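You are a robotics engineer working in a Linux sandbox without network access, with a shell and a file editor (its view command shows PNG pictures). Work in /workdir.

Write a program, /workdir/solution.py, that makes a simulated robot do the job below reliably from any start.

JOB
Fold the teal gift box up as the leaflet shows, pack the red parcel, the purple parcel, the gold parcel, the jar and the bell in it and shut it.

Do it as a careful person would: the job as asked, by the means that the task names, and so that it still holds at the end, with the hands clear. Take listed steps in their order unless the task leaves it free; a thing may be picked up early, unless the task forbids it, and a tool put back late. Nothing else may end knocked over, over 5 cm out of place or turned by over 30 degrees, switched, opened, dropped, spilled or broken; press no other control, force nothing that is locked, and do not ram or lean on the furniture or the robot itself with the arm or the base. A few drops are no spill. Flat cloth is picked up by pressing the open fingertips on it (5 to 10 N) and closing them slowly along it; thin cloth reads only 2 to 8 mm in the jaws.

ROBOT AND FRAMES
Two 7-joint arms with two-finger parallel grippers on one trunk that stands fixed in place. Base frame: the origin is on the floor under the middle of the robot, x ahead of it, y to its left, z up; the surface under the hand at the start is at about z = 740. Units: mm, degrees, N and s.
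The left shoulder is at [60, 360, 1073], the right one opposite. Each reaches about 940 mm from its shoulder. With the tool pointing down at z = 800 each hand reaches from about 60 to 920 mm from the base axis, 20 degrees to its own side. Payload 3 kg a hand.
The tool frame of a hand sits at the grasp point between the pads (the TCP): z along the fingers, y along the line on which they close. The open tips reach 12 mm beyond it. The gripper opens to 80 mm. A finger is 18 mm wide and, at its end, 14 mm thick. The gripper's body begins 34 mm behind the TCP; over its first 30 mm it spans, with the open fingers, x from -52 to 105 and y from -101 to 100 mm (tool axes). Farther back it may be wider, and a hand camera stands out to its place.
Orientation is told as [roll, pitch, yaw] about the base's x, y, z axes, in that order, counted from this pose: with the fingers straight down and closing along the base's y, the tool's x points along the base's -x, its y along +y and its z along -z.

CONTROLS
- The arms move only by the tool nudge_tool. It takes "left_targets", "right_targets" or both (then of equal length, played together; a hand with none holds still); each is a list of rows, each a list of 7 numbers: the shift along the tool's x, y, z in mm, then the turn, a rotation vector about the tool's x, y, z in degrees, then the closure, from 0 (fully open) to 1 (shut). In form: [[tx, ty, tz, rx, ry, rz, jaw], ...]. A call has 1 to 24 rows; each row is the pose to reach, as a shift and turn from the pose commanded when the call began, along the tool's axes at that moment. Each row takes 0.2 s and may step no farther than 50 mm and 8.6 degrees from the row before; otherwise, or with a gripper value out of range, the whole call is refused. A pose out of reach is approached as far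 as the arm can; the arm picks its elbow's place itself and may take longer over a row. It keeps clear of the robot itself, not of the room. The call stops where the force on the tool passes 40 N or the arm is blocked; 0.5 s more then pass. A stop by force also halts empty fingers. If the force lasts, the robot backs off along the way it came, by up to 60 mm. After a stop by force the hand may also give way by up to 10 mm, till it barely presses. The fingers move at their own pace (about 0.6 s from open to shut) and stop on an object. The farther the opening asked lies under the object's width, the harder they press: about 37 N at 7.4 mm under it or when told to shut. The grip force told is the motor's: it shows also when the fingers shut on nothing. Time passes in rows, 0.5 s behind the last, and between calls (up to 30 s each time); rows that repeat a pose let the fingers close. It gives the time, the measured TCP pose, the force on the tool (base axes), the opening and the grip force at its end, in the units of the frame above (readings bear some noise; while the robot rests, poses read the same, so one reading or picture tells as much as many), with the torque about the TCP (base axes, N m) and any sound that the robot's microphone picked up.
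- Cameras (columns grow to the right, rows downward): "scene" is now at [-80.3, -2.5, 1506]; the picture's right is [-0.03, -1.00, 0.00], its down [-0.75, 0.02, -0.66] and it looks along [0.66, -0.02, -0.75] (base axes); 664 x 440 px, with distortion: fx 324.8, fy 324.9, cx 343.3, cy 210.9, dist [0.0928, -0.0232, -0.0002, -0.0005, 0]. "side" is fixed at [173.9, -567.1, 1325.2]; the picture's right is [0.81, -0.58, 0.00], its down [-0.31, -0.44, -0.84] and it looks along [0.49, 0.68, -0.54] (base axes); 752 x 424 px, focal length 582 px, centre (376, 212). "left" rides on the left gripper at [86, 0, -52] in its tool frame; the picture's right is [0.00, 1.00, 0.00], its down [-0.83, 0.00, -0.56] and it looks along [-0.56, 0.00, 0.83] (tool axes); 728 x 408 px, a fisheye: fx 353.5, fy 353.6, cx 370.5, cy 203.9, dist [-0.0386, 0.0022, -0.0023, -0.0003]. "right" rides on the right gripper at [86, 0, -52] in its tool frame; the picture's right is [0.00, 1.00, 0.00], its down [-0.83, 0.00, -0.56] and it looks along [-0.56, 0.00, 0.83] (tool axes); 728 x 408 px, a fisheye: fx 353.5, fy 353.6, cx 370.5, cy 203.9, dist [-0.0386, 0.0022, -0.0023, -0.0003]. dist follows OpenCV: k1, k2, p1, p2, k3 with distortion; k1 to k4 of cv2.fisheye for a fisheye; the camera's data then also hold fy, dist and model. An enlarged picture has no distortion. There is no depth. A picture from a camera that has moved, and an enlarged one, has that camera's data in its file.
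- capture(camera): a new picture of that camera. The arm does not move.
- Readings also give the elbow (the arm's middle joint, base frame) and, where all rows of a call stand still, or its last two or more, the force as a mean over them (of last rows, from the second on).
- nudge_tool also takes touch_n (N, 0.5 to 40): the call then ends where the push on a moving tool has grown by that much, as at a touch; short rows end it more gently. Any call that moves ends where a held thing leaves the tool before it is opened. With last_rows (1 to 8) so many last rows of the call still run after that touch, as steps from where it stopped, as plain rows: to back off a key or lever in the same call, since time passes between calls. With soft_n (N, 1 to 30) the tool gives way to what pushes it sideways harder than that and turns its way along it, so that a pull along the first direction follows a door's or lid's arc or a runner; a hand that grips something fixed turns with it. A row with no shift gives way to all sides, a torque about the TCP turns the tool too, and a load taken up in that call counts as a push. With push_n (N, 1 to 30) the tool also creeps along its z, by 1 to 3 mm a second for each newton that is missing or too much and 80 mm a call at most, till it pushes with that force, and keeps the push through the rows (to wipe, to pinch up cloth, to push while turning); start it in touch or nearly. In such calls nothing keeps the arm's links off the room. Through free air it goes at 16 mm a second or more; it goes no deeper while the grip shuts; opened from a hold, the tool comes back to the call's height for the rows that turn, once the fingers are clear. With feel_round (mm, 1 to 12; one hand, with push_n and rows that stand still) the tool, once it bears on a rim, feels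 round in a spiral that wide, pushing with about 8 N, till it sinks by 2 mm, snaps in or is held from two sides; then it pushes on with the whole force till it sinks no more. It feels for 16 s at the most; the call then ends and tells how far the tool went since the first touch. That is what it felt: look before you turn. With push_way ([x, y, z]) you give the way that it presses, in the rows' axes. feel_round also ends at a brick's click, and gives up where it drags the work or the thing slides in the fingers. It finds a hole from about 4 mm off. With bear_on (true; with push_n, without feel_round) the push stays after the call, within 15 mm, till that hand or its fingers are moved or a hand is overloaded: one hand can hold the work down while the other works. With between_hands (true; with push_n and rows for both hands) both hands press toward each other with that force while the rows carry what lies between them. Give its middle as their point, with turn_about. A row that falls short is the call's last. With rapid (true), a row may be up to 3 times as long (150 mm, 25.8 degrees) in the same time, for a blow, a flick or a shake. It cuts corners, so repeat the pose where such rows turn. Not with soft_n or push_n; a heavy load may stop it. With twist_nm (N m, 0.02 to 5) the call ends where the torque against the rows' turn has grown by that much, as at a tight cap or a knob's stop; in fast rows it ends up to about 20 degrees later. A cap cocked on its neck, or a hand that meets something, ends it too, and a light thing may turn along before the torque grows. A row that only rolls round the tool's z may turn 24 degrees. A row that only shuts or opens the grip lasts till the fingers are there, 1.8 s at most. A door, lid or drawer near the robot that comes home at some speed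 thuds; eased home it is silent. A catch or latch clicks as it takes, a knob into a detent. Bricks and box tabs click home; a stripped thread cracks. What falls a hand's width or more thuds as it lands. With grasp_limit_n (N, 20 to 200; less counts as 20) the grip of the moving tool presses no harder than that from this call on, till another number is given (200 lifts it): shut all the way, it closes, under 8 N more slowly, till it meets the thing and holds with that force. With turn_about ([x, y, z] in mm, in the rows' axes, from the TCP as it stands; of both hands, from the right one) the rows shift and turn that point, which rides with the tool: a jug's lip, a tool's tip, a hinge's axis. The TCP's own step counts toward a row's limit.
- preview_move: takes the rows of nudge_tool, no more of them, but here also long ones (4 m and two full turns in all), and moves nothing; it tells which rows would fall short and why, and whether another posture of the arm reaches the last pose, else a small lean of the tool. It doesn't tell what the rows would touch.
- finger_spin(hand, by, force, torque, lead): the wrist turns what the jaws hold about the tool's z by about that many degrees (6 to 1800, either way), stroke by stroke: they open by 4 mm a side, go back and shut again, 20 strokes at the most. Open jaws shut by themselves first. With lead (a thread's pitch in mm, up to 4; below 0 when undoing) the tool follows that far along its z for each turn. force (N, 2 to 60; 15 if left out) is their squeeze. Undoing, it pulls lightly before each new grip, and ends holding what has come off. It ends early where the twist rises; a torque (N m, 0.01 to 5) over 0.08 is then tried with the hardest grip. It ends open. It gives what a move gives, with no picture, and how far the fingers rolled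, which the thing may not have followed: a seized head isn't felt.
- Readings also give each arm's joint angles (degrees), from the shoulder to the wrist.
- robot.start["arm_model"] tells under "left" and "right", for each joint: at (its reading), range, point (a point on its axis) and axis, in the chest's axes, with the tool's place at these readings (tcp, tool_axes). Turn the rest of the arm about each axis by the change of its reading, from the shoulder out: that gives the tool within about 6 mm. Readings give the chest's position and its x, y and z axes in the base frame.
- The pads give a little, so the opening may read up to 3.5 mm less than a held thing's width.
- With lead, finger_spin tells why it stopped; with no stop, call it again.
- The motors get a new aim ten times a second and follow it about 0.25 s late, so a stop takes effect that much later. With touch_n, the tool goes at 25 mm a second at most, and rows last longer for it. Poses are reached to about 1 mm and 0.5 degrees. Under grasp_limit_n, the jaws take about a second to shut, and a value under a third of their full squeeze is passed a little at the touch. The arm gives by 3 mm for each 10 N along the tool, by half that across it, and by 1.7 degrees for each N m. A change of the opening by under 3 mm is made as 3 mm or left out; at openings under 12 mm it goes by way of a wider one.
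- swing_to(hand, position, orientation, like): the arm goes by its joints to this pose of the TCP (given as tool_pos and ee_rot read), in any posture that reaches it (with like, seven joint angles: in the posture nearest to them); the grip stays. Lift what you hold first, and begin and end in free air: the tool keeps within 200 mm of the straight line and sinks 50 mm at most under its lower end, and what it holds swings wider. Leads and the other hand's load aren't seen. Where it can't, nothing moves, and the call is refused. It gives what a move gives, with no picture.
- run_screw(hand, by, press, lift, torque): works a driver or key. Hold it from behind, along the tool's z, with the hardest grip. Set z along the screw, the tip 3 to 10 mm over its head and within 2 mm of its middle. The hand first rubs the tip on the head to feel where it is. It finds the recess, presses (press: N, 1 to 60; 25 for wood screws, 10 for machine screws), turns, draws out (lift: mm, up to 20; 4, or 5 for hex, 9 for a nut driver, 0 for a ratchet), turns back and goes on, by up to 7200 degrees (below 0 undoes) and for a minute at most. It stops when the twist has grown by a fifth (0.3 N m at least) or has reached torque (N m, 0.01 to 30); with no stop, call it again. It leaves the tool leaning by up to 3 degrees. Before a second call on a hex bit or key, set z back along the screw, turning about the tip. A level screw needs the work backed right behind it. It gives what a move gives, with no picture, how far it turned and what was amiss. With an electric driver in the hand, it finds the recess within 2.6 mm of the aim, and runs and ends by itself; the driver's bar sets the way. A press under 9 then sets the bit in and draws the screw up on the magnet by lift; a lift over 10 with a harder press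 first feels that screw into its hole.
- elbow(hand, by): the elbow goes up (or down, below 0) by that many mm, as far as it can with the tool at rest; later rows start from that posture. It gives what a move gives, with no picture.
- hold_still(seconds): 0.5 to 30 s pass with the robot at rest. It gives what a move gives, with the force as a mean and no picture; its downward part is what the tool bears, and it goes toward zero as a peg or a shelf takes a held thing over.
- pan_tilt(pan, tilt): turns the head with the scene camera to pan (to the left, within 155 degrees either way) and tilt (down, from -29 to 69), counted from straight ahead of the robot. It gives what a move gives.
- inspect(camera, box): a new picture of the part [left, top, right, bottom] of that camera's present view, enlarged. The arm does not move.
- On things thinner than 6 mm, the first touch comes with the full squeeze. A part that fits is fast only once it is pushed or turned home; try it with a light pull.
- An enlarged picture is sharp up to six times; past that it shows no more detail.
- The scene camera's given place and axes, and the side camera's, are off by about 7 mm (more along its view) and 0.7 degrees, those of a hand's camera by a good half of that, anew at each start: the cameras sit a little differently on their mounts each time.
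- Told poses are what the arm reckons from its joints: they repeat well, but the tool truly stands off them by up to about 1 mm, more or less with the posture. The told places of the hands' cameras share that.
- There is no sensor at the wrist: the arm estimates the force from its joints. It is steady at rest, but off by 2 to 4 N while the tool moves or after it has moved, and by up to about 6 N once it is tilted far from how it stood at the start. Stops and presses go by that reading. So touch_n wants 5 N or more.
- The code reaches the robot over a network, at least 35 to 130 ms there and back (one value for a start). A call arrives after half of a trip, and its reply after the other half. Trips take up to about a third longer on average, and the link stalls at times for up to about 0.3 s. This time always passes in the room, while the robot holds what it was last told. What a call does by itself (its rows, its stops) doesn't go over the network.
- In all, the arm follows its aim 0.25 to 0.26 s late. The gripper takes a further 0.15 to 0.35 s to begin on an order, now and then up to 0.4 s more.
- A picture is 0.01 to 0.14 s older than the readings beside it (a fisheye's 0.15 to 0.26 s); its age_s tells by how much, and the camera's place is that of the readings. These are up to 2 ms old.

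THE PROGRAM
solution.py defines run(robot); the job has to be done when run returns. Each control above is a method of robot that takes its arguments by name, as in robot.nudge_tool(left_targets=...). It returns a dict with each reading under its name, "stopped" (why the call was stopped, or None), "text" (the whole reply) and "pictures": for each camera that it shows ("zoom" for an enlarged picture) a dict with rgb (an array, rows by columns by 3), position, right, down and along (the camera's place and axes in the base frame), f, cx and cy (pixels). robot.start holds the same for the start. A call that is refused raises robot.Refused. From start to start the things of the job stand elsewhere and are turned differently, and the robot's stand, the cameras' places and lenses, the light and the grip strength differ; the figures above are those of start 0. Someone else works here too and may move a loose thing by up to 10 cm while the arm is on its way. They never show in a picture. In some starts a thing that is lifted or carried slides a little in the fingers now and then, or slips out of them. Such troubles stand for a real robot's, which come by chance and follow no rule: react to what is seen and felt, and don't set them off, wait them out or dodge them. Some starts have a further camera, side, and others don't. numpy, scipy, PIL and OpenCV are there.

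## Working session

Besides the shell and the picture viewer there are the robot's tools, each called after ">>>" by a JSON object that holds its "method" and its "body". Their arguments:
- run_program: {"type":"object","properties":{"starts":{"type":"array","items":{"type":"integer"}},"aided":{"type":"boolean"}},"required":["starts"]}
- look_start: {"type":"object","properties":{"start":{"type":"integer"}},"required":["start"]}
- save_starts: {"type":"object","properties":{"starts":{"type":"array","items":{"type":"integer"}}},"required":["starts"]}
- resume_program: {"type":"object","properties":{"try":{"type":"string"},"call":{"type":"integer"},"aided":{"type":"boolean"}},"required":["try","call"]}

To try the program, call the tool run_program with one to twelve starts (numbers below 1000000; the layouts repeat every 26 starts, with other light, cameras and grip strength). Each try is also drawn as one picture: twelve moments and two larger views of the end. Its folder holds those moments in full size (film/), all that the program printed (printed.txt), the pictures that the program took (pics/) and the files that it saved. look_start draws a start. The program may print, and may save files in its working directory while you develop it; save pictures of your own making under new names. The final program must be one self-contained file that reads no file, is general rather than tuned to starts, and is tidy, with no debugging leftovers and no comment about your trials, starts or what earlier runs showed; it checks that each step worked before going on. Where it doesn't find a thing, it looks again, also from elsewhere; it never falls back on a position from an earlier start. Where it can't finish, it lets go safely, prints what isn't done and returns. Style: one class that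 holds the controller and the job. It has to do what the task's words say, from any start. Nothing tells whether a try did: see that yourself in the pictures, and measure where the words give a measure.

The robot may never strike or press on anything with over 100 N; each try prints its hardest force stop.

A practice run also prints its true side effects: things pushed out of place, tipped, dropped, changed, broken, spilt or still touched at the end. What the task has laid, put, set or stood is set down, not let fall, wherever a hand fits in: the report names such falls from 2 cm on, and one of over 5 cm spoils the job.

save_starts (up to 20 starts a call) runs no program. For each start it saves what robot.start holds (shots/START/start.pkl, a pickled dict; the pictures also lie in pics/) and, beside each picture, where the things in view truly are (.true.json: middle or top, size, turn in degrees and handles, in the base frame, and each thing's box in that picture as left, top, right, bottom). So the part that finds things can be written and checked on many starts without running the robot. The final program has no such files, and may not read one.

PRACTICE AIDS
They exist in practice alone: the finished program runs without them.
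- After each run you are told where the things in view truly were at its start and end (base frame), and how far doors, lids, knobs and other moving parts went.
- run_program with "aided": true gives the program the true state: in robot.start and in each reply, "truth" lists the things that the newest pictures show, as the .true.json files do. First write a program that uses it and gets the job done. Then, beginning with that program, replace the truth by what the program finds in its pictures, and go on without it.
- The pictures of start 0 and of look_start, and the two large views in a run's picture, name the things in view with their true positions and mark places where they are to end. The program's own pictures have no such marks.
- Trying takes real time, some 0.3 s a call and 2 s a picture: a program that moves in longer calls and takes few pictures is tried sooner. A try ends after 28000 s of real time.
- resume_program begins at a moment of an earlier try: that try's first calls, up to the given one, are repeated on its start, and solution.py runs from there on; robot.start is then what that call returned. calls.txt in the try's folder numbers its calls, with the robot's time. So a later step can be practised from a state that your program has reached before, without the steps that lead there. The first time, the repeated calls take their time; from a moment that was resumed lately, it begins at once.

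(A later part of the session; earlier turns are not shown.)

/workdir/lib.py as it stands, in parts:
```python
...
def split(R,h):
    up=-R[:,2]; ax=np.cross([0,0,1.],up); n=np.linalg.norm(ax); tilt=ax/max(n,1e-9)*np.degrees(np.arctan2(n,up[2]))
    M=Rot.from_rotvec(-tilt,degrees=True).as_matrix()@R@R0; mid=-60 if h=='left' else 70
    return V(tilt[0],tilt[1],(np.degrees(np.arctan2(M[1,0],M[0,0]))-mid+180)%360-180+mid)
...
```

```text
start 4168: the program ran to its end; ended at 829 s after 525 calls; force stops 2, the hardest at 40 N; side effects: none; picture: runs/124_start4168/film.png
truly, at the start (base frame, mm): teal gift box middle [702.0, 175.0, 741.0], turned 4.0 degrees; red parcel middle [621.0, -204.0, 757.0], turned 32.0 degrees; teal gift box inside top [702.0, 177.0, 743.0], turned 4.0 degrees; purple parcel middle [520.0, -185.0, 757.0], turned -86.0 degrees; gold parcel middle [752.0, -160.0, 757.0], turned 86.0 degrees; jar middle [600.0, -60.0, 756.0], turned 53.0 degrees; bell middle [843.0, -145.0, 757.0], turned -6.0 degrees; teal gift box left side middle [558.0, 165.0, 741.0], turned to 0.0 degrees (shut 90.0, open 0.0); teal gift box back wall middle [695.0, 271.0, 741.0], turned to -0.0 degrees (shut 90.0, open 0.0); teal gift box front wall middle [709.0, 78.0, 741.0], turned to -0.0 degrees (shut 90.0, open 0.0); teal gift box left back ear middle [551.0, 260.0, 741.0], turned to 0.0 degrees (shut 90.0, open 0.0); teal gift box left front ear middle [565.0, 66.0, 741.0], turned to -0.0 degrees (shut 90.0, open 0.0); teal gift box wall top middle [711.0, 53.0, 741.0], turned to -0.0 degrees (shut 90.0, open 0.0); teal gift box inner wall middle [712.0, 27.0, 741.0], turned to 0.0 degrees (shut 90.0, open 0.0); teal gift box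 lid middle [688.0, 363.0, 741.0], turned to 0.0 degrees (shut 90.0, open 0.0); teal gift box left lid wing middle [554.0, 356.0, 741.0], turned to 0.0 degrees (shut 90.0, open 0.0)
truly, at the end (base frame, mm): teal gift box middle [541.0, 153.0, 741.0], turned -91.0 degrees; red parcel middle [550.0, 230.0, 760.0], turned -1.0 degrees; teal gift box inside top [543.0, 153.0, 743.0], turned -91.0 degrees; purple parcel middle [546.0, 180.0, 760.0], turned 179.0 degrees; gold parcel middle [548.0, 79.0, 760.0], turned -1.0 degrees; jar middle [522.0, 128.0, 759.0], turned 73.0 degrees; bell middle [574.0, 130.0, 760.0], turned 29.0 degrees; rattle middle [523.0, 615.0, 780.0], turned -90.0 degrees; red wheel with axle middle [568.0, -520.0, 768.0], turned -69.0 degrees; red wheel with axle middle [648.0, -520.0, 768.0], turned -69.0 degrees; yellow seat middle [553.0, -395.0, 751.0], turned 3.0 degrees; silver parcel middle [523.0, 730.0, 757.0], turned -88.0 degrees; red saddle middle [648.0, -395.0, 760.0], turned -5.0 degrees; wooden elephant middle [764.0, -502.0, 791.0], turned -86.0 degrees; teal gift box left side middle [543.0, 274.0, 764.0], turned to 90.9 degrees (shut 90.0, open 0.0); teal gift box left lid wing middle [548.0, 271.0, 766.0], turned to 87.8 degrees (shut 90.0, open 0.0)
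truly, parts that move: teal gift box left side turns from 90 (shut) to 0 (open) degrees: 0 at the start, 0 to 158.6 on the way, 90.9 at the end; teal gift box back wall turns from 90 (shut) to 0 (open) degrees: -0 at the start, -1.5 to 90.5 on the way, 87.4 at the end; teal gift box front wall turns from 90 (shut) to 0 (open) degrees: -0 at the start, -0.1 to 91 on the way, 89.4 at the end; teal gift box left back ear turns from 90 (shut) to 0 (open) degrees: 0 at the start, -71.8 to 159.1 on the way, 89.4 at the end; teal gift box left front ear turns from 90 (shut) to 0 (open) degrees: -0 at the start, -71.8 to 158.8 on the way, 89.6 at the end; teal gift box wall top turns from 90 (shut) to 0 (open) degrees: -0 at the start, -0.1 to 99.3 on the way, 81.8 at the end; teal gift box inner wall turns from 90 (shut) to 0 (open) degrees: 0 at the start, 0 to 100.5 on the way, 97.2 at the end; teal gift box lid turns from 90 (shut) to 0 (open) degrees: 0 at the start, -0.1 to 95.4 on the way, 95.4 at the end
rock: the side's edge has slipped off the finger
prise: stopped in row 3 (left hand): the force on the tool passed its limit at 40 N (the readings are from after the stop); the commanded pose is now the measured one
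rock: stopped in row 8 (right hand): the force on the tool passed its limit at 40 N (the readings are from after the stop); the commanded pose is now the measured one
pack_presents: the red parcel has been moved
Done.

start 4169: the program ran to its end; ended at 776 s after 499 calls; force stops 0; side effects: none; picture: runs/124_start4169/film.png
truly, at the start (base frame, mm): teal gift box middle [598.0, 191.0, 741.0], turned 27.0 degrees; red parcel middle [555.0, -41.0, 757.0], turned 4.0 degrees; teal gift box inside top [597.0, 192.0, 743.0], turned 27.0 degrees; purple parcel middle [666.0, -168.0, 757.0], turned 40.0 degrees; gold parcel middle [444.0, -98.0, 757.0], turned -95.0 degrees; jar middle [757.0, -212.0, 756.0], turned 0.0 degrees; bell middle [558.0, -177.0, 757.0], turned -159.0 degrees; red saddle middle [598.0, -345.0, 760.0], turned -5.0 degrees; yellow seat middle [503.0, -345.0, 751.0], turned 3.0 degrees; red wheel with axle middle [598.0, -470.0, 768.0], turned -69.0 degrees; wooden elephant middle [714.0, -452.0, 791.0], turned -86.0 degrees; red wheel with axle middle [518.0, -470.0, 768.0], turned -69.0 degrees; teal gift box right back ear middle [682.0, 342.0, 741.0], turned to 0.0 degrees (shut 90.0, open 0.0); teal gift box back wall middle [554.0, 277.0, 741.0], turned to -0.0 degrees (shut 90.0, open 0.0); teal gift box right side middle [726.0, 256.0, 741.0], turned to 0.0 degrees (shut 90.0, open 0.0); teal gift box right lid wing middle [630.0, 422.0, 741.0], turned to 0.0 degrees (shut 90.0, open 0.0)
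truly, at the end (base frame, mm): teal gift box middle [510.0, 162.0, 741.0], turned -92.0 degrees; red parcel middle [519.0, 240.0, 760.0], turned -2.0 degrees; teal gift box inside top [512.0, 161.0, 743.0], turned -92.0 degrees; purple parcel middle [516.0, 190.0, 760.0], turned -2.0 degrees; gold parcel middle [515.0, 90.0, 760.0], turned 178.0 degrees; bell middle [542.0, 140.0, 760.0], turned -132.0 degrees; rattle middle [473.0, 665.0, 780.0], turned -90.0 degrees; red wheel with axle middle [518.0, -470.0, 768.0], turned -69.0 degrees; red wheel with axle middle [598.0, -470.0, 768.0], turned -69.0 degrees; wooden elephant middle [714.0, -452.0, 791.0], turned -86.0 degrees; yellow seat middle [503.0, -345.0, 751.0], turned 3.0 degrees; red saddle middle [598.0, -345.0, 760.0], turned -5.0 degrees; silver parcel middle [473.0, 780.0, 757.0], turned -88.0 degrees; teal gift box left side middle [514.0, 283.0, 764.0], turned to 90.2 degrees (shut 90.0, open 0.0); teal gift box left lid wing middle [519.0, 279.0, 766.0], turned to 87.7 degrees (shut 90.0, open 0.0); hamper tray middle [653.0, 740.0, 755.0], turned -90.0 degrees
truly, parts that move: teal gift box right back ear turns from 90 (shut) to 0 (open) degrees: 0 at the start, -73 to 159.5 on the way, 89.5 at the end; teal gift box back wall turns from 90 (shut) to 0 (open) degrees: -0 at the start, -1.8 to 90.5 on the way, 87.6 at the end; teal gift box right side turns from 90 (shut) to 0 (open) degrees: 0 at the start, 0 to 159 on the way, 91.2 at the end; teal gift box right lid wing turns from 90 (shut) to 0 (open) degrees: 0 at the start, -0.1 to 106.7 on the way, 87.8 at the end; teal gift box lid flap turns from 90 (shut) to 0 (open) degrees: 0 at the start, -2.4 to 115.4 on the way, 84.7 at the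 end; teal gift box lid turns from 90 (shut) to 0 (open) degrees: -0 at the start, -0.2 to 94.9 on the way, 94.9 at the end; teal gift box front wall turns from 90 (shut) to 0 (open) degrees: -0 at the start, -0 to 91.1 on the way, 89.4 at the end; teal gift box wall top turns from 90 (shut) to 0 (open) degrees: -0 at the start, -0.1 to 99.2 on the way, 81.4 at the end
rock: the side's edge has slipped off the finger
rock: the side's edge is not between the fingers
Done.

start 4170: the program ran to its end; ended at 792 s after 524 calls; force stops 1, the hardest at 40 N; side effects: none; picture: runs/124_start4170/film.png
truly, at the start (base frame, mm): teal gift box middle [603.0, 225.0, 741.0], turned 27.0 degrees; red parcel middle [748.0, -289.0, 757.0], turned 54.0 degrees; teal gift box inside top [602.0, 226.0, 743.0], turned 27.0 degrees; purple parcel middle [605.0, -95.0, 757.0], turned 17.0 degrees; gold parcel middle [742.0, -109.0, 757.0], turned -35.0 degrees; jar middle [483.0, -126.0, 756.0], turned -85.0 degrees; bell middle [486.0, -238.0, 757.0], turned -94.0 degrees; teal gift box front wall middle [648.0, 139.0, 741.0], turned to -0.0 degrees (shut 90.0, open 0.0); teal gift box wall top middle [660.0, 116.0, 741.0], turned to -0.0 degrees (shut 90.0, open 0.0); teal gift box inner wall middle [671.0, 93.0, 741.0], turned to -0.0 degrees (shut 90.0, open 0.0); teal gift box right front ear middle [777.0, 203.0, 741.0], turned to -0.0 degrees (shut 90.0, open 0.0); teal gift box right side middle [731.0, 291.0, 741.0], turned to 0.0 degrees (shut 90.0, open 0.0); teal gift box back wall middle [559.0, 311.0, 741.0], turned to -0.0 degrees (shut 90.0, open 0.0); red saddle middle [598.0, -395.0, 760.0], turned -5.0 degrees; teal gift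 box left front ear middle [521.0, 70.0, 741.0], turned to -0.0 degrees (shut 90.0, open 0.0); teal gift box left side middle [475.0, 158.0, 741.0], turned to 0.0 degrees (shut 90.0, open 0.0)
truly, at the end (base frame, mm): teal gift box middle [483.0, 213.0, 741.0], turned -91.0 degrees; red parcel middle [489.0, 293.0, 760.0], turned -1.0 degrees; teal gift box inside top [484.0, 213.0, 743.0], turned -91.0 degrees; purple parcel middle [487.0, 243.0, 760.0], turned -1.0 degrees; gold parcel middle [487.0, 143.0, 760.0], turned -1.0 degrees; jar middle [461.0, 192.0, 759.0], turned -65.0 degrees; bell middle [513.0, 192.0, 760.0], turned -61.0 degrees; rattle middle [473.0, 615.0, 780.0], turned -90.0 degrees; red wheel with axle middle [518.0, -520.0, 768.0], turned -69.0 degrees; red wheel with axle middle [598.0, -520.0, 768.0], turned -69.0 degrees; yellow seat middle [503.0, -395.0, 751.0], turned 3.0 degrees; red saddle middle [598.0, -395.0, 760.0], turned -5.0 degrees; silver parcel middle [473.0, 730.0, 757.0], turned -88.0 degrees; wooden elephant middle [714.0, -502.0, 791.0], turned -86.0 degrees; teal gift box left side middle [484.0, 335.0, 764.0], turned to 90.6 degrees (shut 90.0, open 0.0); teal gift box left lid wing middle [489.0, 331.0, 767.0], turned to 87.7 degrees (shut 90.0, open 0.0)
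truly, parts that move: teal gift box front wall turns from 90 (shut) to 0 (open) degrees: -0 at the start, -0 to 91 on the way, 89.4 at the end; teal gift box wall top turns from 90 (shut) to 0 (open) degrees: -0 at the start, -0 to 98.8 on the way, 82.5 at the end; teal gift box inner wall turns from 90 (shut) to 0 (open) degrees: -0 at the start, -0 to 104.4 on the way, 96.5 at the end; teal gift box right front ear turns from 90 (shut) to 0 (open) degrees: -0 at the start, -73 to 158 on the way, 89.6 at the end; teal gift box right side turns from 90 (shut) to 0 (open) degrees: 0 at the start, 0 to 159 on the way, 91.1 at the end; teal gift box back wall turns from 90 (shut) to 0 (open) degrees: -0 at the start, -1.4 to 90.6 on the way, 87.3 at the end; teal gift box left front ear turns from 90 (shut) to 0 (open) degrees: -0 at the start, -73.6 to 157.6 on the way, 89.6 at the end; teal gift box left side turns from 90 (shut) to 0 (open) degrees: 0 at the start, 0 to 159.2 on the way, 90.6 at the end
rock: the side's edge has slipped off the finger
rock: stopped in row 7 (right hand): the force on the tool passed its limit at 40 N (the readings are from after the stop); the commanded pose is now the measured one
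rock: the side's edge has slipped off the finger
Done.

start 4174: the program ran to its end; ended at 816 s after 514 calls; force stops 1, the hardest at 40 N; side effects: none; picture: runs/124_start4174/film.png
truly, at the start (base frame, mm): teal gift box middle [557.0, 154.0, 741.0], turned 14.0 degrees; red parcel middle [775.0, -287.0, 757.0], turned -75.0 degrees; teal gift box inside top [557.0, 156.0, 743.0], turned 14.0 degrees; purple parcel middle [591.0, -122.0, 757.0], turned -80.0 degrees; gold parcel middle [717.0, -150.0, 757.0], turned -84.0 degrees; jar middle [520.0, -267.0, 756.0], turned 157.0 degrees; bell middle [820.0, -150.0, 757.0], turned 93.0 degrees; teal gift box right back ear middle [674.0, 282.0, 741.0], turned to 0.0 degrees (shut 90.0, open 0.0); teal gift box right side middle [697.0, 188.0, 741.0], turned to 0.0 degrees (shut 90.0, open 0.0); teal gift box back wall middle [534.0, 248.0, 741.0], turned to -0.0 degrees (shut 90.0, open 0.0); red saddle middle [598.0, -395.0, 760.0], turned -5.0 degrees; teal gift box right lid wing middle [642.0, 372.0, 741.0], turned to 0.0 degrees (shut 90.0, open 0.0); yellow seat middle [503.0, -395.0, 751.0], turned 3.0 degrees; teal gift box lid middle [512.0, 337.0, 741.0], turned to -0.0 degrees (shut 90.0, open 0.0); red wheel with axle middle [518.0, -520.0, 768.0], turned -69.0 degrees; red wheel with axle middle [598.0, -520.0, 768.0], turned -69.0 degrees
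truly, at the end (base frame, mm): teal gift box middle [486.0, 156.0, 741.0], turned -90.0 degrees; red parcel middle [492.0, 236.0, 760.0], turned 179.0 degrees; teal gift box inside top [487.0, 156.0, 743.0], turned -90.0 degrees; purple parcel middle [491.0, 185.0, 760.0], turned 179.0 degrees; gold parcel middle [491.0, 86.0, 760.0], turned 179.0 degrees; jar middle [465.0, 134.0, 759.0], turned -166.0 degrees; bell middle [517.0, 136.0, 760.0], turned 128.0 degrees; rattle middle [473.0, 615.0, 780.0], turned -90.0 degrees; red wheel with axle middle [518.0, -520.0, 768.0], turned -69.0 degrees; red wheel with axle middle [598.0, -520.0, 768.0], turned -69.0 degrees; yellow seat middle [503.0, -395.0, 751.0], turned 3.0 degrees; red saddle middle [598.0, -395.0, 760.0], turned -5.0 degrees; wooden elephant middle [714.0, -502.0, 791.0], turned -86.0 degrees; silver parcel middle [473.0, 730.0, 757.0], turned -88.0 degrees; hamper tray middle [653.0, 690.0, 755.0], turned -90.0 degrees; teal gift box left side middle [486.0, 277.0, 764.0], turned to 91.0 degrees (shut 90.0, open 0.0)
truly, parts that move: teal gift box right back ear turns from 90 (shut) to 0 (open) degrees: 0 at the start, -73 to 160.6 on the way, 89.4 at the end; teal gift box right side turns from 90 (shut) to 0 (open) degrees: 0 at the start, 0 to 159 on the way, 91.2 at the end; teal gift box back wall turns from 90 (shut) to 0 (open) degrees: -0 at the start, -1.4 to 90.5 on the way, 87.3 at the end; teal gift box right lid wing turns from 90 (shut) to 0 (open) degrees: 0 at the start, -0.2 to 95.7 on the way, 87.8 at the end; teal gift box lid turns from 90 (shut) to 0 (open) degrees: -0 at the start, -0.1 to 94.8 on the way, 94.8 at the end; teal gift box lid flap turns from 90 (shut) to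 0 (open) degrees: 0 at the start, -2.2 to 115.7 on the way, 84.8 at the end; teal gift box front wall turns from 90 (shut) to 0 (open) degrees: -0 at the start, -0 to 91.3 on the way, 89.4 at the end; teal gift box left side turns from 90 (shut) to 0 (open) degrees: 0 at the start, 0 to 159.3 on the way, 91 at the end
fold_side: stopped in row 3 (right hand): the force on the tool passed its limit at 40 N (the readings are from after the stop); the commanded pose is now the measured one
Done.

start 4175: the program ran to its end; ended at 742 s after 505 calls; force stops 0; side effects: none; picture: runs/124_start4175/film.png
truly, at the start (base frame, mm): teal gift box middle [712.0, 212.0, 741.0], turned 17.0 degrees; red parcel middle [594.0, -11.0, 757.0], turned 12.0 degrees; teal gift box inside top [712.0, 214.0, 743.0], turned 17.0 degrees; purple parcel middle [690.0, -199.0, 757.0], turned 44.0 degrees; gold parcel middle [812.0, -119.0, 757.0], turned 54.0 degrees; jar middle [731.0, -17.0, 756.0], turned 89.0 degrees; bell middle [603.0, -94.0, 757.0], turned 66.0 degrees; red saddle middle [648.0, -295.0, 760.0], turned -5.0 degrees; yellow seat middle [553.0, -295.0, 751.0], turned 3.0 degrees; red wheel with axle middle [568.0, -420.0, 768.0], turned -69.0 degrees; red wheel with axle middle [648.0, -420.0, 768.0], turned -69.0 degrees; teal gift box left back ear middle [546.0, 262.0, 741.0], turned to 0.0 degrees (shut 90.0, open 0.0); teal gift box left lid wing middle [527.0, 355.0, 741.0], turned to 0.0 degrees (shut 90.0, open 0.0); wooden elephant middle [764.0, -401.0, 791.0], turned -86.0 degrees; teal gift box left side middle [574.0, 170.0, 741.0], turned to 0.0 degrees (shut 90.0, open 0.0); teal gift box back wall middle [683.0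, 305.0, 741.0], turned to -0.0 degrees (shut 90.0, open 0.0)
truly, at the end (base frame, mm): teal gift box middle [540.0, 245.0, 741.0], turned -90.0 degrees; red parcel middle [546.0, 325.0, 760.0], turned 0.0 degrees; teal gift box inside top [542.0, 245.0, 743.0], turned -90.0 degrees; purple parcel middle [543.0, 275.0, 760.0], turned 0.0 degrees; gold parcel middle [546.0, 174.0, 760.0], turned 0.0 degrees; jar middle [519.0, 225.0, 759.0], turned 111.0 degrees; bell middle [571.0, 225.0, 760.0], turned 90.0 degrees; rattle middle [523.0, 715.0, 780.0], turned -90.0 degrees; red wheel with axle middle [568.0, -420.0, 768.0], turned -69.0 degrees; teal gift box left lid wing middle [544.0, 363.0, 769.0], turned to 87.9 degrees (shut 90.0, open 0.0); teal gift box left side middle [540.0, 366.0, 764.0], turned to 91.1 degrees (shut 90.0, open 0.0); teal gift box left front ear middle [469.0, 337.0, 763.0], turned to 89.6 degrees (shut 90.0, open 0.0); red wheel with axle middle [648.0, -420.0, 768.0], turned -69.0 degrees; teal gift box left back ear middle [611.0, 341.0, 763.0], turned to 89.4 degrees (shut 90.0, open 0.0); yellow seat middle [553.0, -295.0, 751.0], turned 3.0 degrees; teal gift box wall top middle [469.0, 245.0, 787.0], turned to 82.0 degrees (shut 90.0, open 0.0)
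truly, parts that move: teal gift box left back ear turns from 90 (shut) to 0 (open) degrees: 0 at the start, -72.9 to 163 on the way, 89.4 at the end; teal gift box left lid wing turns from 90 (shut) to 0 (open) degrees: 0 at the start, 0 to 94.7 on the way, 87.9 at the end; teal gift box left side turns from 90 (shut) to 0 (open) degrees: 0 at the start, 0 to 158.9 on the way, 91.1 at the end; teal gift box back wall turns from 90 (shut) to 0 (open) degrees: -0 at the start, -1.4 to 90.5 on the way, 87.2 at the end; teal gift box lid flap turns from 90 (shut) to 0 (open) degrees: 0 at the start, -3.1 to 114.5 on the way, 86.1 at the end; teal gift box lid turns from 90 (shut) to 0 (open) degrees: 0 at the start, -0.2 to 93.5 on the way, 93.5 at the end; teal gift box front wall turns from 90 (shut) to 0 (open) degrees: -0 at the start, -0.1 to 91 on the way, 89.4 at the end; teal gift box right side turns from 90 (shut) to 0 (open) degrees: 0 at the start, 0 to 158.7 on the way, 91.1 at the end
Done.

start 4176: the program ran to its end; ended at 990 s after 682 calls; force stops 1, the hardest at 40 N; side effects: none; picture: runs/124_start4176/film.png
truly, at the start (base frame, mm): teal gift box middle [494.0, 215.0, 741.0], turned -5.0 degrees; red parcel middle [560.0, -41.0, 757.0], turned 110.0 degrees; teal gift box inside top [494.0, 217.0, 743.0], turned -5.0 degrees; purple parcel middle [629.0, -195.0, 757.0], turned 131.0 degrees; gold parcel middle [670.0, -65.0, 757.0], turned -3.0 degrees; jar middle [416.0, -87.0, 756.0], turned 151.0 degrees; bell middle [771.0, -152.0, 757.0], turned -109.0 degrees; red saddle middle [548.0, -295.0, 760.0], turned -5.0 degrees; yellow seat middle [453.0, -295.0, 751.0], turned 3.0 degrees; red wheel with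 axle middle [468.0, -420.0, 768.0], turned -69.0 degrees; red wheel with axle middle [548.0, -420.0, 768.0], turned -69.0 degrees; teal gift box back wall middle [502.0, 311.0, 741.0], turned to -0.0 degrees (shut 90.0, open 0.0); teal gift box right back ear middle [646.0, 299.0, 741.0], turned to 0.0 degrees (shut 90.0, open 0.0); teal gift box lid middle [510.0, 403.0, 741.0], turned to 0.0 degrees (shut 90.0, open 0.0); teal gift box right side middle [638.0, 203.0, 741.0], turned to 0.0 degrees (shut 90.0, open 0.0); wooden elephant middle [664.0, -402.0, 791.0], turned -86.0 degrees
truly, at the end (base frame, mm): teal gift box middle [488.0, 242.0, 741.0], turned -91.0 degrees; red parcel middle [495.0, 320.0, 760.0], turned 0.0 degrees; teal gift box inside top [490.0, 242.0, 743.0], turned -91.0 degrees; purple parcel middle [491.0, 270.0, 760.0], turned 180.0 degrees; gold parcel middle [495.0, 169.0, 760.0], turned 0.0 degrees; jar middle [467.0, 221.0, 759.0], turned 165.0 degrees; bell middle [518.0, 219.0, 760.0], turned -77.0 degrees; red wheel with axle middle [468.0, -420.0, 768.0], turned -69.0 degrees; red wheel with axle middle [548.0, -420.0, 768.0], turned -69.0 degrees; rattle middle [423.0, 715.0, 780.0], turned -90.0 degrees; teal gift box left lid wing middle [494.0, 360.0, 767.0], turned to 87.8 degrees (shut 90.0, open 0.0); teal gift box left side middle [490.0, 363.0, 764.0], turned to 91.2 degrees (shut 90.0, open 0.0); wooden elephant middle [664.0, -402.0, 791.0], turned -86.0 degrees; teal gift box left front ear middle [419.0, 336.0, 763.0], turned to 89.6 degrees (shut 90.0, open 0.0); teal gift box left back ear middle [561.0, 336.0, 763.0], turned to 89.5 degrees (shut 90.0, open 0.0); red saddle middle [548.0, -295.0, 760.0], turned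 -5.0 degrees
truly, parts that move: teal gift box back wall turns from 90 (shut) to 0 (open) degrees: -0 at the start, -1.3 to 90.5 on the way, 88.9 at the end; teal gift box right back ear turns from 90 (shut) to 0 (open) degrees: 0 at the start, -71.8 to 161.1 on the way, 89.7 at the end; teal gift box lid turns from 90 (shut) to 0 (open) degrees: 0 at the start, -0.1 to 92.8 on the way, 92.8 at the end; teal gift box right side turns from 90 (shut) to 0 (open) degrees: 0 at the start, 0 to 158.6 on the way, 90.1 at the end; teal gift box lid flap turns from 90 (shut) to 0 (open) degrees: 0 at the start, -2.4 to 115.8 on the way, 87.2 at the end; teal gift box left lid wing turns from 90 (shut) to 0 (open) degrees: 0 at the start, 0 to 100.1 on the way, 87.8 at the end; teal gift box right lid wing turns from 90 (shut) to 0 (open) degrees: 0 at the start, 0 to 93.5 on the way, 87.7 at the end; teal gift box front wall turns from 90 (shut) to 0 (open) degrees: -0 at the start, -0 to 90.9 on the way, 89.4 at the end
rock: the side's edge has slipped off the finger
prise: the side has slipped out
rock: the side's edge is not between the fingers
fold_front: stopped in row 5 (left hand): the force on the tool passed its limit at 40 N (the readings are from after the stop); the commanded pose is now the measured one
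pack_presents: the red parcel has been moved
Done.

start 4177: the program ran to its end; ended at 724 s after 461 calls; force stops 0; side effects: none; picture: runs/124_start4177/film.png
truly, at the start (base frame, mm): teal gift box middle [674.0, 111.0, 741.0], turned 7.0 degrees; red parcel middle [553.0, -191.0, 757.0], turned -28.0 degrees; teal gift box inside top [674.0, 112.0, 743.0], turned 7.0 degrees; purple parcel middle [681.0, -176.0, 757.0], turned -63.0 degrees; gold parcel middle [566.0, -303.0, 757.0], turned 28.0 degrees; jar middle [681.0, -283.0, 756.0], turned -132.0 degrees; bell middle [788.0, -197.0, 757.0], turned -123.0 degrees; teal gift box left back ear middle [519.0, 188.0, 741.0], turned to 0.0 degrees (shut 90.0, open 0.0); teal gift box left side middle [531.0, 93.0, 741.0], turned to 0.0 degrees (shut 90.0, open 0.0); teal gift box left lid wing middle [517.0, 283.0, 741.0], turned to 0.0 degrees (shut 90.0, open 0.0); teal gift box left front ear middle [544.0, -6.0, 741.0], turned to -0.0 degrees (shut 90.0, open 0.0); yellow seat middle [553.0, -445.0, 751.0], turned 3.0 degrees; teal gift box back wall middle [662.0, 207.0, 741.0], turned to -0.0 degrees (shut 90.0, open 0.0); red saddle middle [648.0, -445.0, 760.0], turned -5.0 degrees; teal gift box lid middle [650.0, 298.0, 741.0], turned to 0.0 degrees (shut 90.0, open 0.0); teal gift box front wall middle [687.0, 15.0, 741.0], turned to -0.0 degrees (shut 90.0, open 0.0)
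truly, at the end (base frame, mm): teal gift box middle [538.0, 156.0, 741.0], turned -91.0 degrees; red parcel middle [545.0, 234.0, 760.0], turned 0.0 degrees; teal gift box inside top [540.0, 156.0, 743.0], turned -91.0 degrees; purple parcel middle [543.0, 184.0, 760.0], turned 0.0 degrees; gold parcel middle [544.0, 84.0, 760.0], turned 0.0 degrees; jar middle [518.0, 133.0, 759.0], turned -89.0 degrees; bell middle [571.0, 133.0, 760.0], turned -86.0 degrees; rattle middle [523.0, 565.0, 780.0], turned -90.0 degrees; red wheel with axle middle [568.0, -570.0, 768.0], turned -69.0 degrees; yellow seat middle [553.0, -445.0, 751.0], turned 3.0 degrees; silver parcel middle [523.0, 680.0, 757.0], turned -88.0 degrees; red wheel with axle middle [648.0, -570.0, 768.0], turned -69.0 degrees; red saddle middle [648.0, -445.0, 760.0], turned -5.0 degrees; wooden elephant middle [764.0, -552.0, 791.0], turned -86.0 degrees; hamper tray middle [703.0, 640.0, 755.0], turned -90.0 degrees; teal gift box left side middle [539.0, 277.0, 764.0], turned to 90.9 degrees (shut 90.0, open 0.0)
truly, parts that move: teal gift box left back ear turns from 90 (shut) to 0 (open) degrees: 0 at the start, -74.1 to 160.4 on the way, 89.4 at the end; teal gift box left side turns from 90 (shut) to 0 (open) degrees: 0 at the start, 0 to 159.3 on the way, 90.9 at the end; teal gift box left lid wing turns from 90 (shut) to 0 (open) degrees: 0 at the start, -0.1 to 93.5 on the way, 87.8 at the end; teal gift box left front ear turns from 90 (shut) to 0 (open) degrees: -0 at the start, -74.2 to 157 on the way, 89.6 at the end; teal gift box back wall turns from 90 (shut) to 0 (open) degrees: -0 at the start, -1.4 to 90.5 on the way, 87.4 at the end; teal gift box lid turns from 90 (shut) to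 0 (open) degrees: 0 at the start, -0.1 to 95.4 on the way, 95.4 at the end; teal gift box front wall turns from 90 (shut) to 0 (open) degrees: -0 at the start, -0.2 to 91.2 on the way, 89.4 at the end; teal gift box lid flap turns from 90 (shut) to 0 (open) degrees: 0 at the start, -2.4 to 116.6 on the way, 84.2 at the end
Done.

start 4178: the program ran to its end; ended at 825 s after 576 calls; force stops 3, the hardest at 40 N; side effects: none; picture: runs/124_start4178/film.png
truly, at the start (base frame, mm): teal gift box middle [629.0, 172.0, 741.0], turned 28.0 degrees; red parcel middle [530.0, -164.0, 757.0], turned 60.0 degrees; teal gift box inside top [628.0, 173.0, 743.0], turned 28.0 degrees; purple parcel middle [652.0, -197.0, 757.0], turned -30.0 degrees; gold parcel middle [758.0, -132.0, 757.0], turned -84.0 degrees; jar middle [757.0, -26.0, 756.0], turned 14.0 degrees; bell middle [772.0, -255.0, 757.0], turned -52.0 degrees; teal gift box back wall middle [584.0, 258.0, 741.0], turned to -0.0 degrees (shut 90.0, open 0.0); yellow seat middle [553.0, -395.0, 751.0], turned 3.0 degrees; teal gift box lid middle [542.0, 339.0, 741.0], turned to -0.0 degrees (shut 90.0, open 0.0); red saddle middle [648.0, -395.0, 760.0], turned -5.0 degrees; teal gift box left back ear middle [457.0, 191.0, 741.0], turned to 0.0 degrees (shut 90.0, open 0.0); teal gift box left side middle [501.0, 105.0, 741.0], turned to 0.0 degrees (shut 90.0, open 0.0); teal gift box left lid wing middle [421.0, 279.0, 741.0], turned to 0.0 degrees (shut 90.0, open 0.0); red wheel with axle middle [568.0, -520.0, 768.0], turned -69.0 degrees; teal gift box right back ear middle [712.0, 324.0, 741.0], turned to 0.0 degrees (shut 90.0, open 0.0)
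truly, at the end (base frame, mm): teal gift box middle [536.0, 236.0, 741.0], turned -91.0 degrees; red parcel middle [545.0, 315.0, 760.0], turned -1.0 degrees; teal gift box inside top [538.0, 236.0, 743.0], turned -91.0 degrees; gold parcel middle [540.0, 164.0, 760.0], turned 179.0 degrees; jar middle [514.0, 214.0, 759.0], turned 38.0 degrees; rattle middle [523.0, 615.0, 780.0], turned -90.0 degrees; red wheel with axle middle [568.0, -520.0, 768.0], turned -69.0 degrees; red wheel with axle middle [648.0, -520.0, 768.0], turned -69.0 degrees; yellow seat middle [553.0, -395.0, 751.0], turned 3.0 degrees; teal gift box left lid wing middle [543.0, 353.0, 768.0], turned to 87.8 degrees (shut 90.0, open 0.0); teal gift box left side middle [538.0, 357.0, 764.0], turned to 91.0 degrees (shut 90.0, open 0.0); silver parcel middle [523.0, 730.0, 757.0], turned -88.0 degrees; teal gift box left front ear middle [467.0, 329.0, 764.0], turned to 89.6 degrees (shut 90.0, open 0.0); red saddle middle [648.0, -395.0, 760.0], turned -5.0 degrees; teal gift box left back ear middle [609.0, 330.0, 763.0], turned to 89.4 degrees (shut 90.0, open 0.0); wooden elephant middle [764.0, -502.0, 791.0], turned -86.0 degrees
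truly, parts that move: teal gift box back wall turns from 90 (shut) to 0 (open) degrees: -0 at the start, -1.4 to 90.5 on the way, 87.2 at the end; teal gift box lid turns from 90 (shut) to 0 (open) degrees: -0 at the start, -0.2 to 93.6 on the way, 93.6 at the end; teal gift box left back ear turns from 90 (shut) to 0 (open) degrees: 0 at the start, -72.3 to 161.2 on the way, 89.4 at the end; teal gift box left side turns from 90 (shut) to 0 (open) degrees: 0 at the start, 0 to 158.8 on the way, 91 at the end; teal gift box left lid wing turns from 90 (shut) to 0 (open) degrees: 0 at the start, 0 to 93.7 on the way, 87.8 at the end; teal gift box right back ear turns from 90 (shut) to 0 (open) degrees: 0 at the start, -74.3 to 159.8 on the way, 89.4 at the end; teal gift box lid flap turns from 90 (shut) to 0 (open) degrees: 0 at the start, -2.3 to 116.3 on the way, 86 at the end; teal gift box right lid wing turns from 90 (shut) to 0 (open) degrees: 0 at the start, -0.2 to 98.1 on the way, 87.9 at the end
rock: the side's edge has slipped off the finger
rock: stopped in row 1 (right hand): the force on the tool passed its limit at 40 N (the readings are from after the stop); the commanded pose is now the measured one
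rock: stopped in row 7 (right hand): the force on the tool passed its limit at 40 N (the readings are from after the stop); the commanded pose is now the measured one
rock: stopped in row 6 (right hand): the force on the tool passed its limit at 40 N (the readings are from after the stop); the commanded pose is now the measured one
lift_side: the right side does not come up
Done.

start 4185: the program ran to its end; ended at 1001 s after 660 calls; force stops 1, the hardest at 40 N; side effects: none; picture: runs/124_start4185/film.png
truly, at the start (base frame, mm): teal gift box middle [573.0, 236.0, 741.0], turned -13.0 degrees; red parcel middle [411.0, -97.0, 757.0], turned 94.0 degrees; teal gift box inside top [574.0, 238.0, 743.0], turned -13.0 degrees; purple parcel middle [515.0, -11.0, 757.0], turned -14.0 degrees; gold parcel middle [564.0, -154.0, 757.0], turned -168.0 degrees; jar middle [398.0, 36.0, 756.0], turned 14.0 degrees; bell middle [708.0, -40.0, 757.0], turned 6.0 degrees; red saddle middle [548.0, -295.0, 760.0], turned -5.0 degrees; teal gift box left back ear middle [454.0, 362.0, 741.0], turned to 0.0 degrees (shut 90.0, open 0.0); teal gift box back wall middle [595.0, 331.0, 741.0], turned to -0.0 degrees (shut 90.0, open 0.0); teal gift box left lid wing middle [485.0, 452.0, 741.0], turned to 0.0 degrees (shut 90.0, open 0.0); teal gift box lid middle [615.0, 420.0, 741.0], turned to 0.0 degrees (shut 90.0, open 0.0); wooden elephant middle [664.0, -402.0, 791.0], turned -86.0 degrees; teal gift box left side middle [433.0, 268.0, 741.0], turned to 0.0 degrees (shut 90.0, open 0.0); red wheel with axle middle [548.0, -420.0, 768.0], turned -69.0 degrees; yellow seat middle [453.0, -295.0, 751.0], turned 3.0 degrees
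truly, at the end (base frame, mm): teal gift box middle [503.0, 213.0, 741.0], turned -91.0 degrees; red parcel middle [511.0, 289.0, 760.0], turned -1.0 degrees; teal gift box inside top [504.0, 213.0, 743.0], turned -91.0 degrees; purple parcel middle [508.0, 239.0, 760.0], turned -1.0 degrees; gold parcel middle [509.0, 139.0, 760.0], turned 180.0 degrees; jar middle [482.0, 190.0, 759.0], turned 14.0 degrees; bell middle [534.0, 191.0, 760.0], turned 29.0 degrees; red wheel with axle middle [468.0, -420.0, 768.0], turned -69.0 degrees; red wheel with axle middle [548.0, -420.0, 768.0], turned -69.0 degrees; rattle middle [423.0, 715.0, 780.0], turned -90.0 degrees; wooden elephant middle [664.0, -402.0, 791.0], turned -86.0 degrees; teal gift box left side middle [505.0, 334.0, 764.0], turned to 90.9 degrees (shut 90.0, open 0.0); teal gift box left lid wing middle [509.0, 330.0, 767.0], turned to 87.8 degrees (shut 90.0, open 0.0); teal gift box left front ear middle [433.0, 306.0, 764.0], turned to 89.6 degrees (shut 90.0, open 0.0); red saddle middle [548.0, -295.0, 760.0], turned -5.0 degrees; teal gift box left back ear middle [575.0, 308.0, 763.0], turned to 89.4 degrees (shut 90.0, open 0.0)
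truly, parts that move: teal gift box left back ear turns from 90 (shut) to 0 (open) degrees: 0 at the start, -74.1 to 160 on the way, 89.4 at the end; teal gift box back wall turns from 90 (shut) to 0 (open) degrees: -0 at the start, -1.3 to 90.5 on the way, 87.3 at the end; teal gift box left lid wing turns from 90 (shut) to 0 (open) degrees: 0 at the start, 0 to 93.7 on the way, 87.8 at the end; teal gift box lid turns from 90 (shut) to 0 (open) degrees: 0 at the start, -0.2 to 94.8 on the way, 94.8 at the end; teal gift box left side turns from 90 (shut) to 0 (open) degrees: 0 at the start, 0 to 159.3 on the way, 90.9 at the end; teal gift box lid flap turns from 90 (shut) to 0 (open) degrees: 0 at the start, -2.4 to 114.4 on the way, 84.8 at the end; teal gift box right side turns from 90 (shut) to 0 (open) degrees: 0 at the start, 0 to 158.6 on the way, 90.4 at the end; teal gift box front wall turns from 90 (shut) to 0 (open) degrees: -0 at the start, -0 to 91 on the way, 89.4 at the end
rock: the side's edge is not between the fingers
rock: the side's edge is not between the fingers
rock: the side's edge has slipped off the finger
rock: the side's edge is not between the fingers
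rock: a pose is out of reach
rock: stopped in row 6 (right hand): the force on the tool passed its limit at 40 N (the readings are from after the stop); the commanded pose is now the measured one
lift_side: the right side does not come up
pack_presents: stopped in row 3 (right hand): the held thing left the tool; the commanded pose is now the measured one
Done.
```

```bash
cd /workdir; cmp solution.py final.py && echo same; python - <<'E'
from PIL import Image, ImageDraw
import glob, json, numpy as np, cv2
runs=sorted(glob.glob('runs/124_start*'))
W=Image.new('RGB',(6*300,4*230))
for i,r in enumerate(runs):
    zs=sorted(glob.glob(r+'/pics/*_zoom.png'),key=lambda f:int(f.split('/')[-1].split('_')[0]))
    def score(f):
        h=cv2.cvtColor(np.array(Image.open(f).convert('RGB')),cv2.COLOR_RGB2HSV)
        return ((abs(h[...,0].astype(int)-145)<15)&(h[...,1]>120)).mean()
    late=zs[-12:]
    # the last enlarged picture that still shows the purple parcel, with the lid open
    opened=[f for f in late if score(f)>0.6*max(map(score,late))][-1]
    for j,f in enumerate((opened,zs[-1])):
        im=Image.open(f).convert('RGB'); im.thumbnail((300,230)); ImageDraw.Draw(im).text((3,3),r[-4:]+' '+f.split('/')[-1],fill='yellow')
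        W.paste(im,(((i%3)*2+j)*300,(i//3)*230))
W.save('/tmp/ends.png')
E
```

```text
same
```

View /tmp/ends.png

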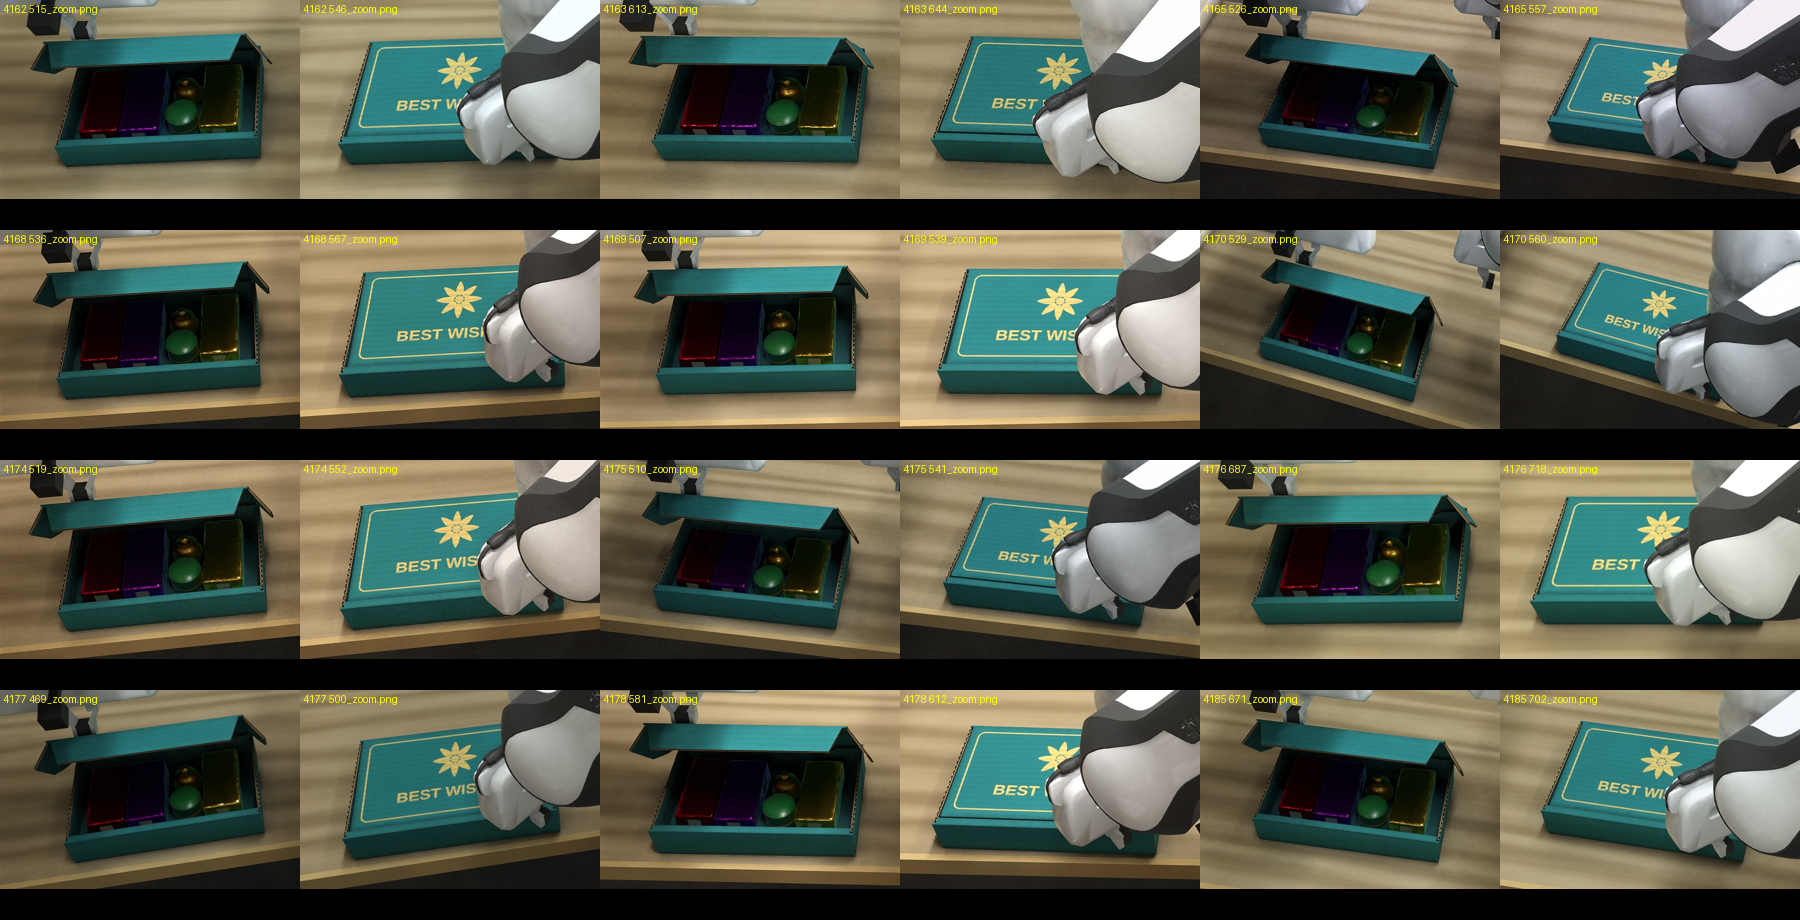

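View /workdir/runs/124_start4178/film.png

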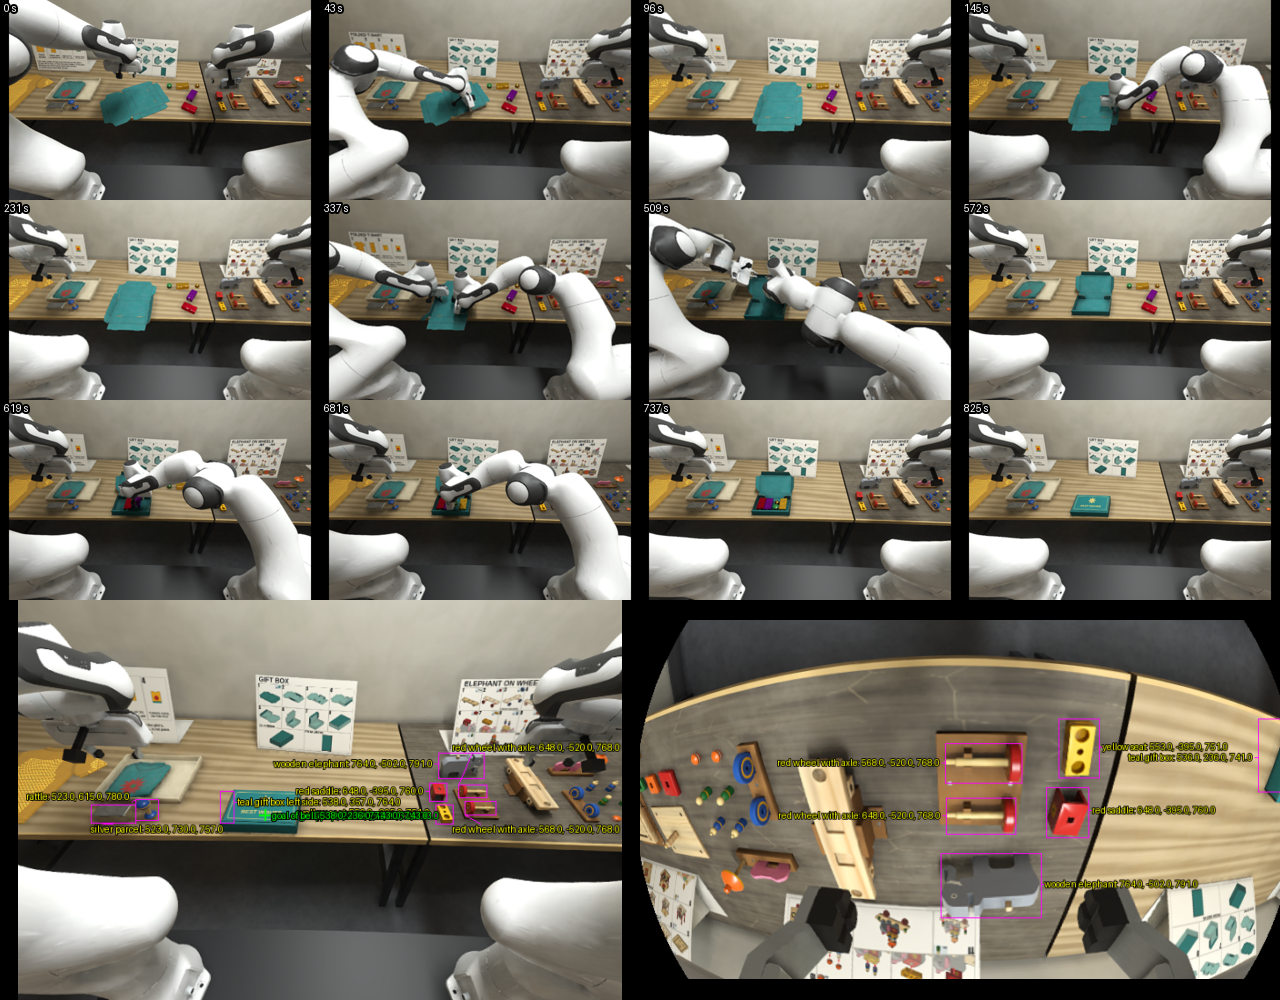

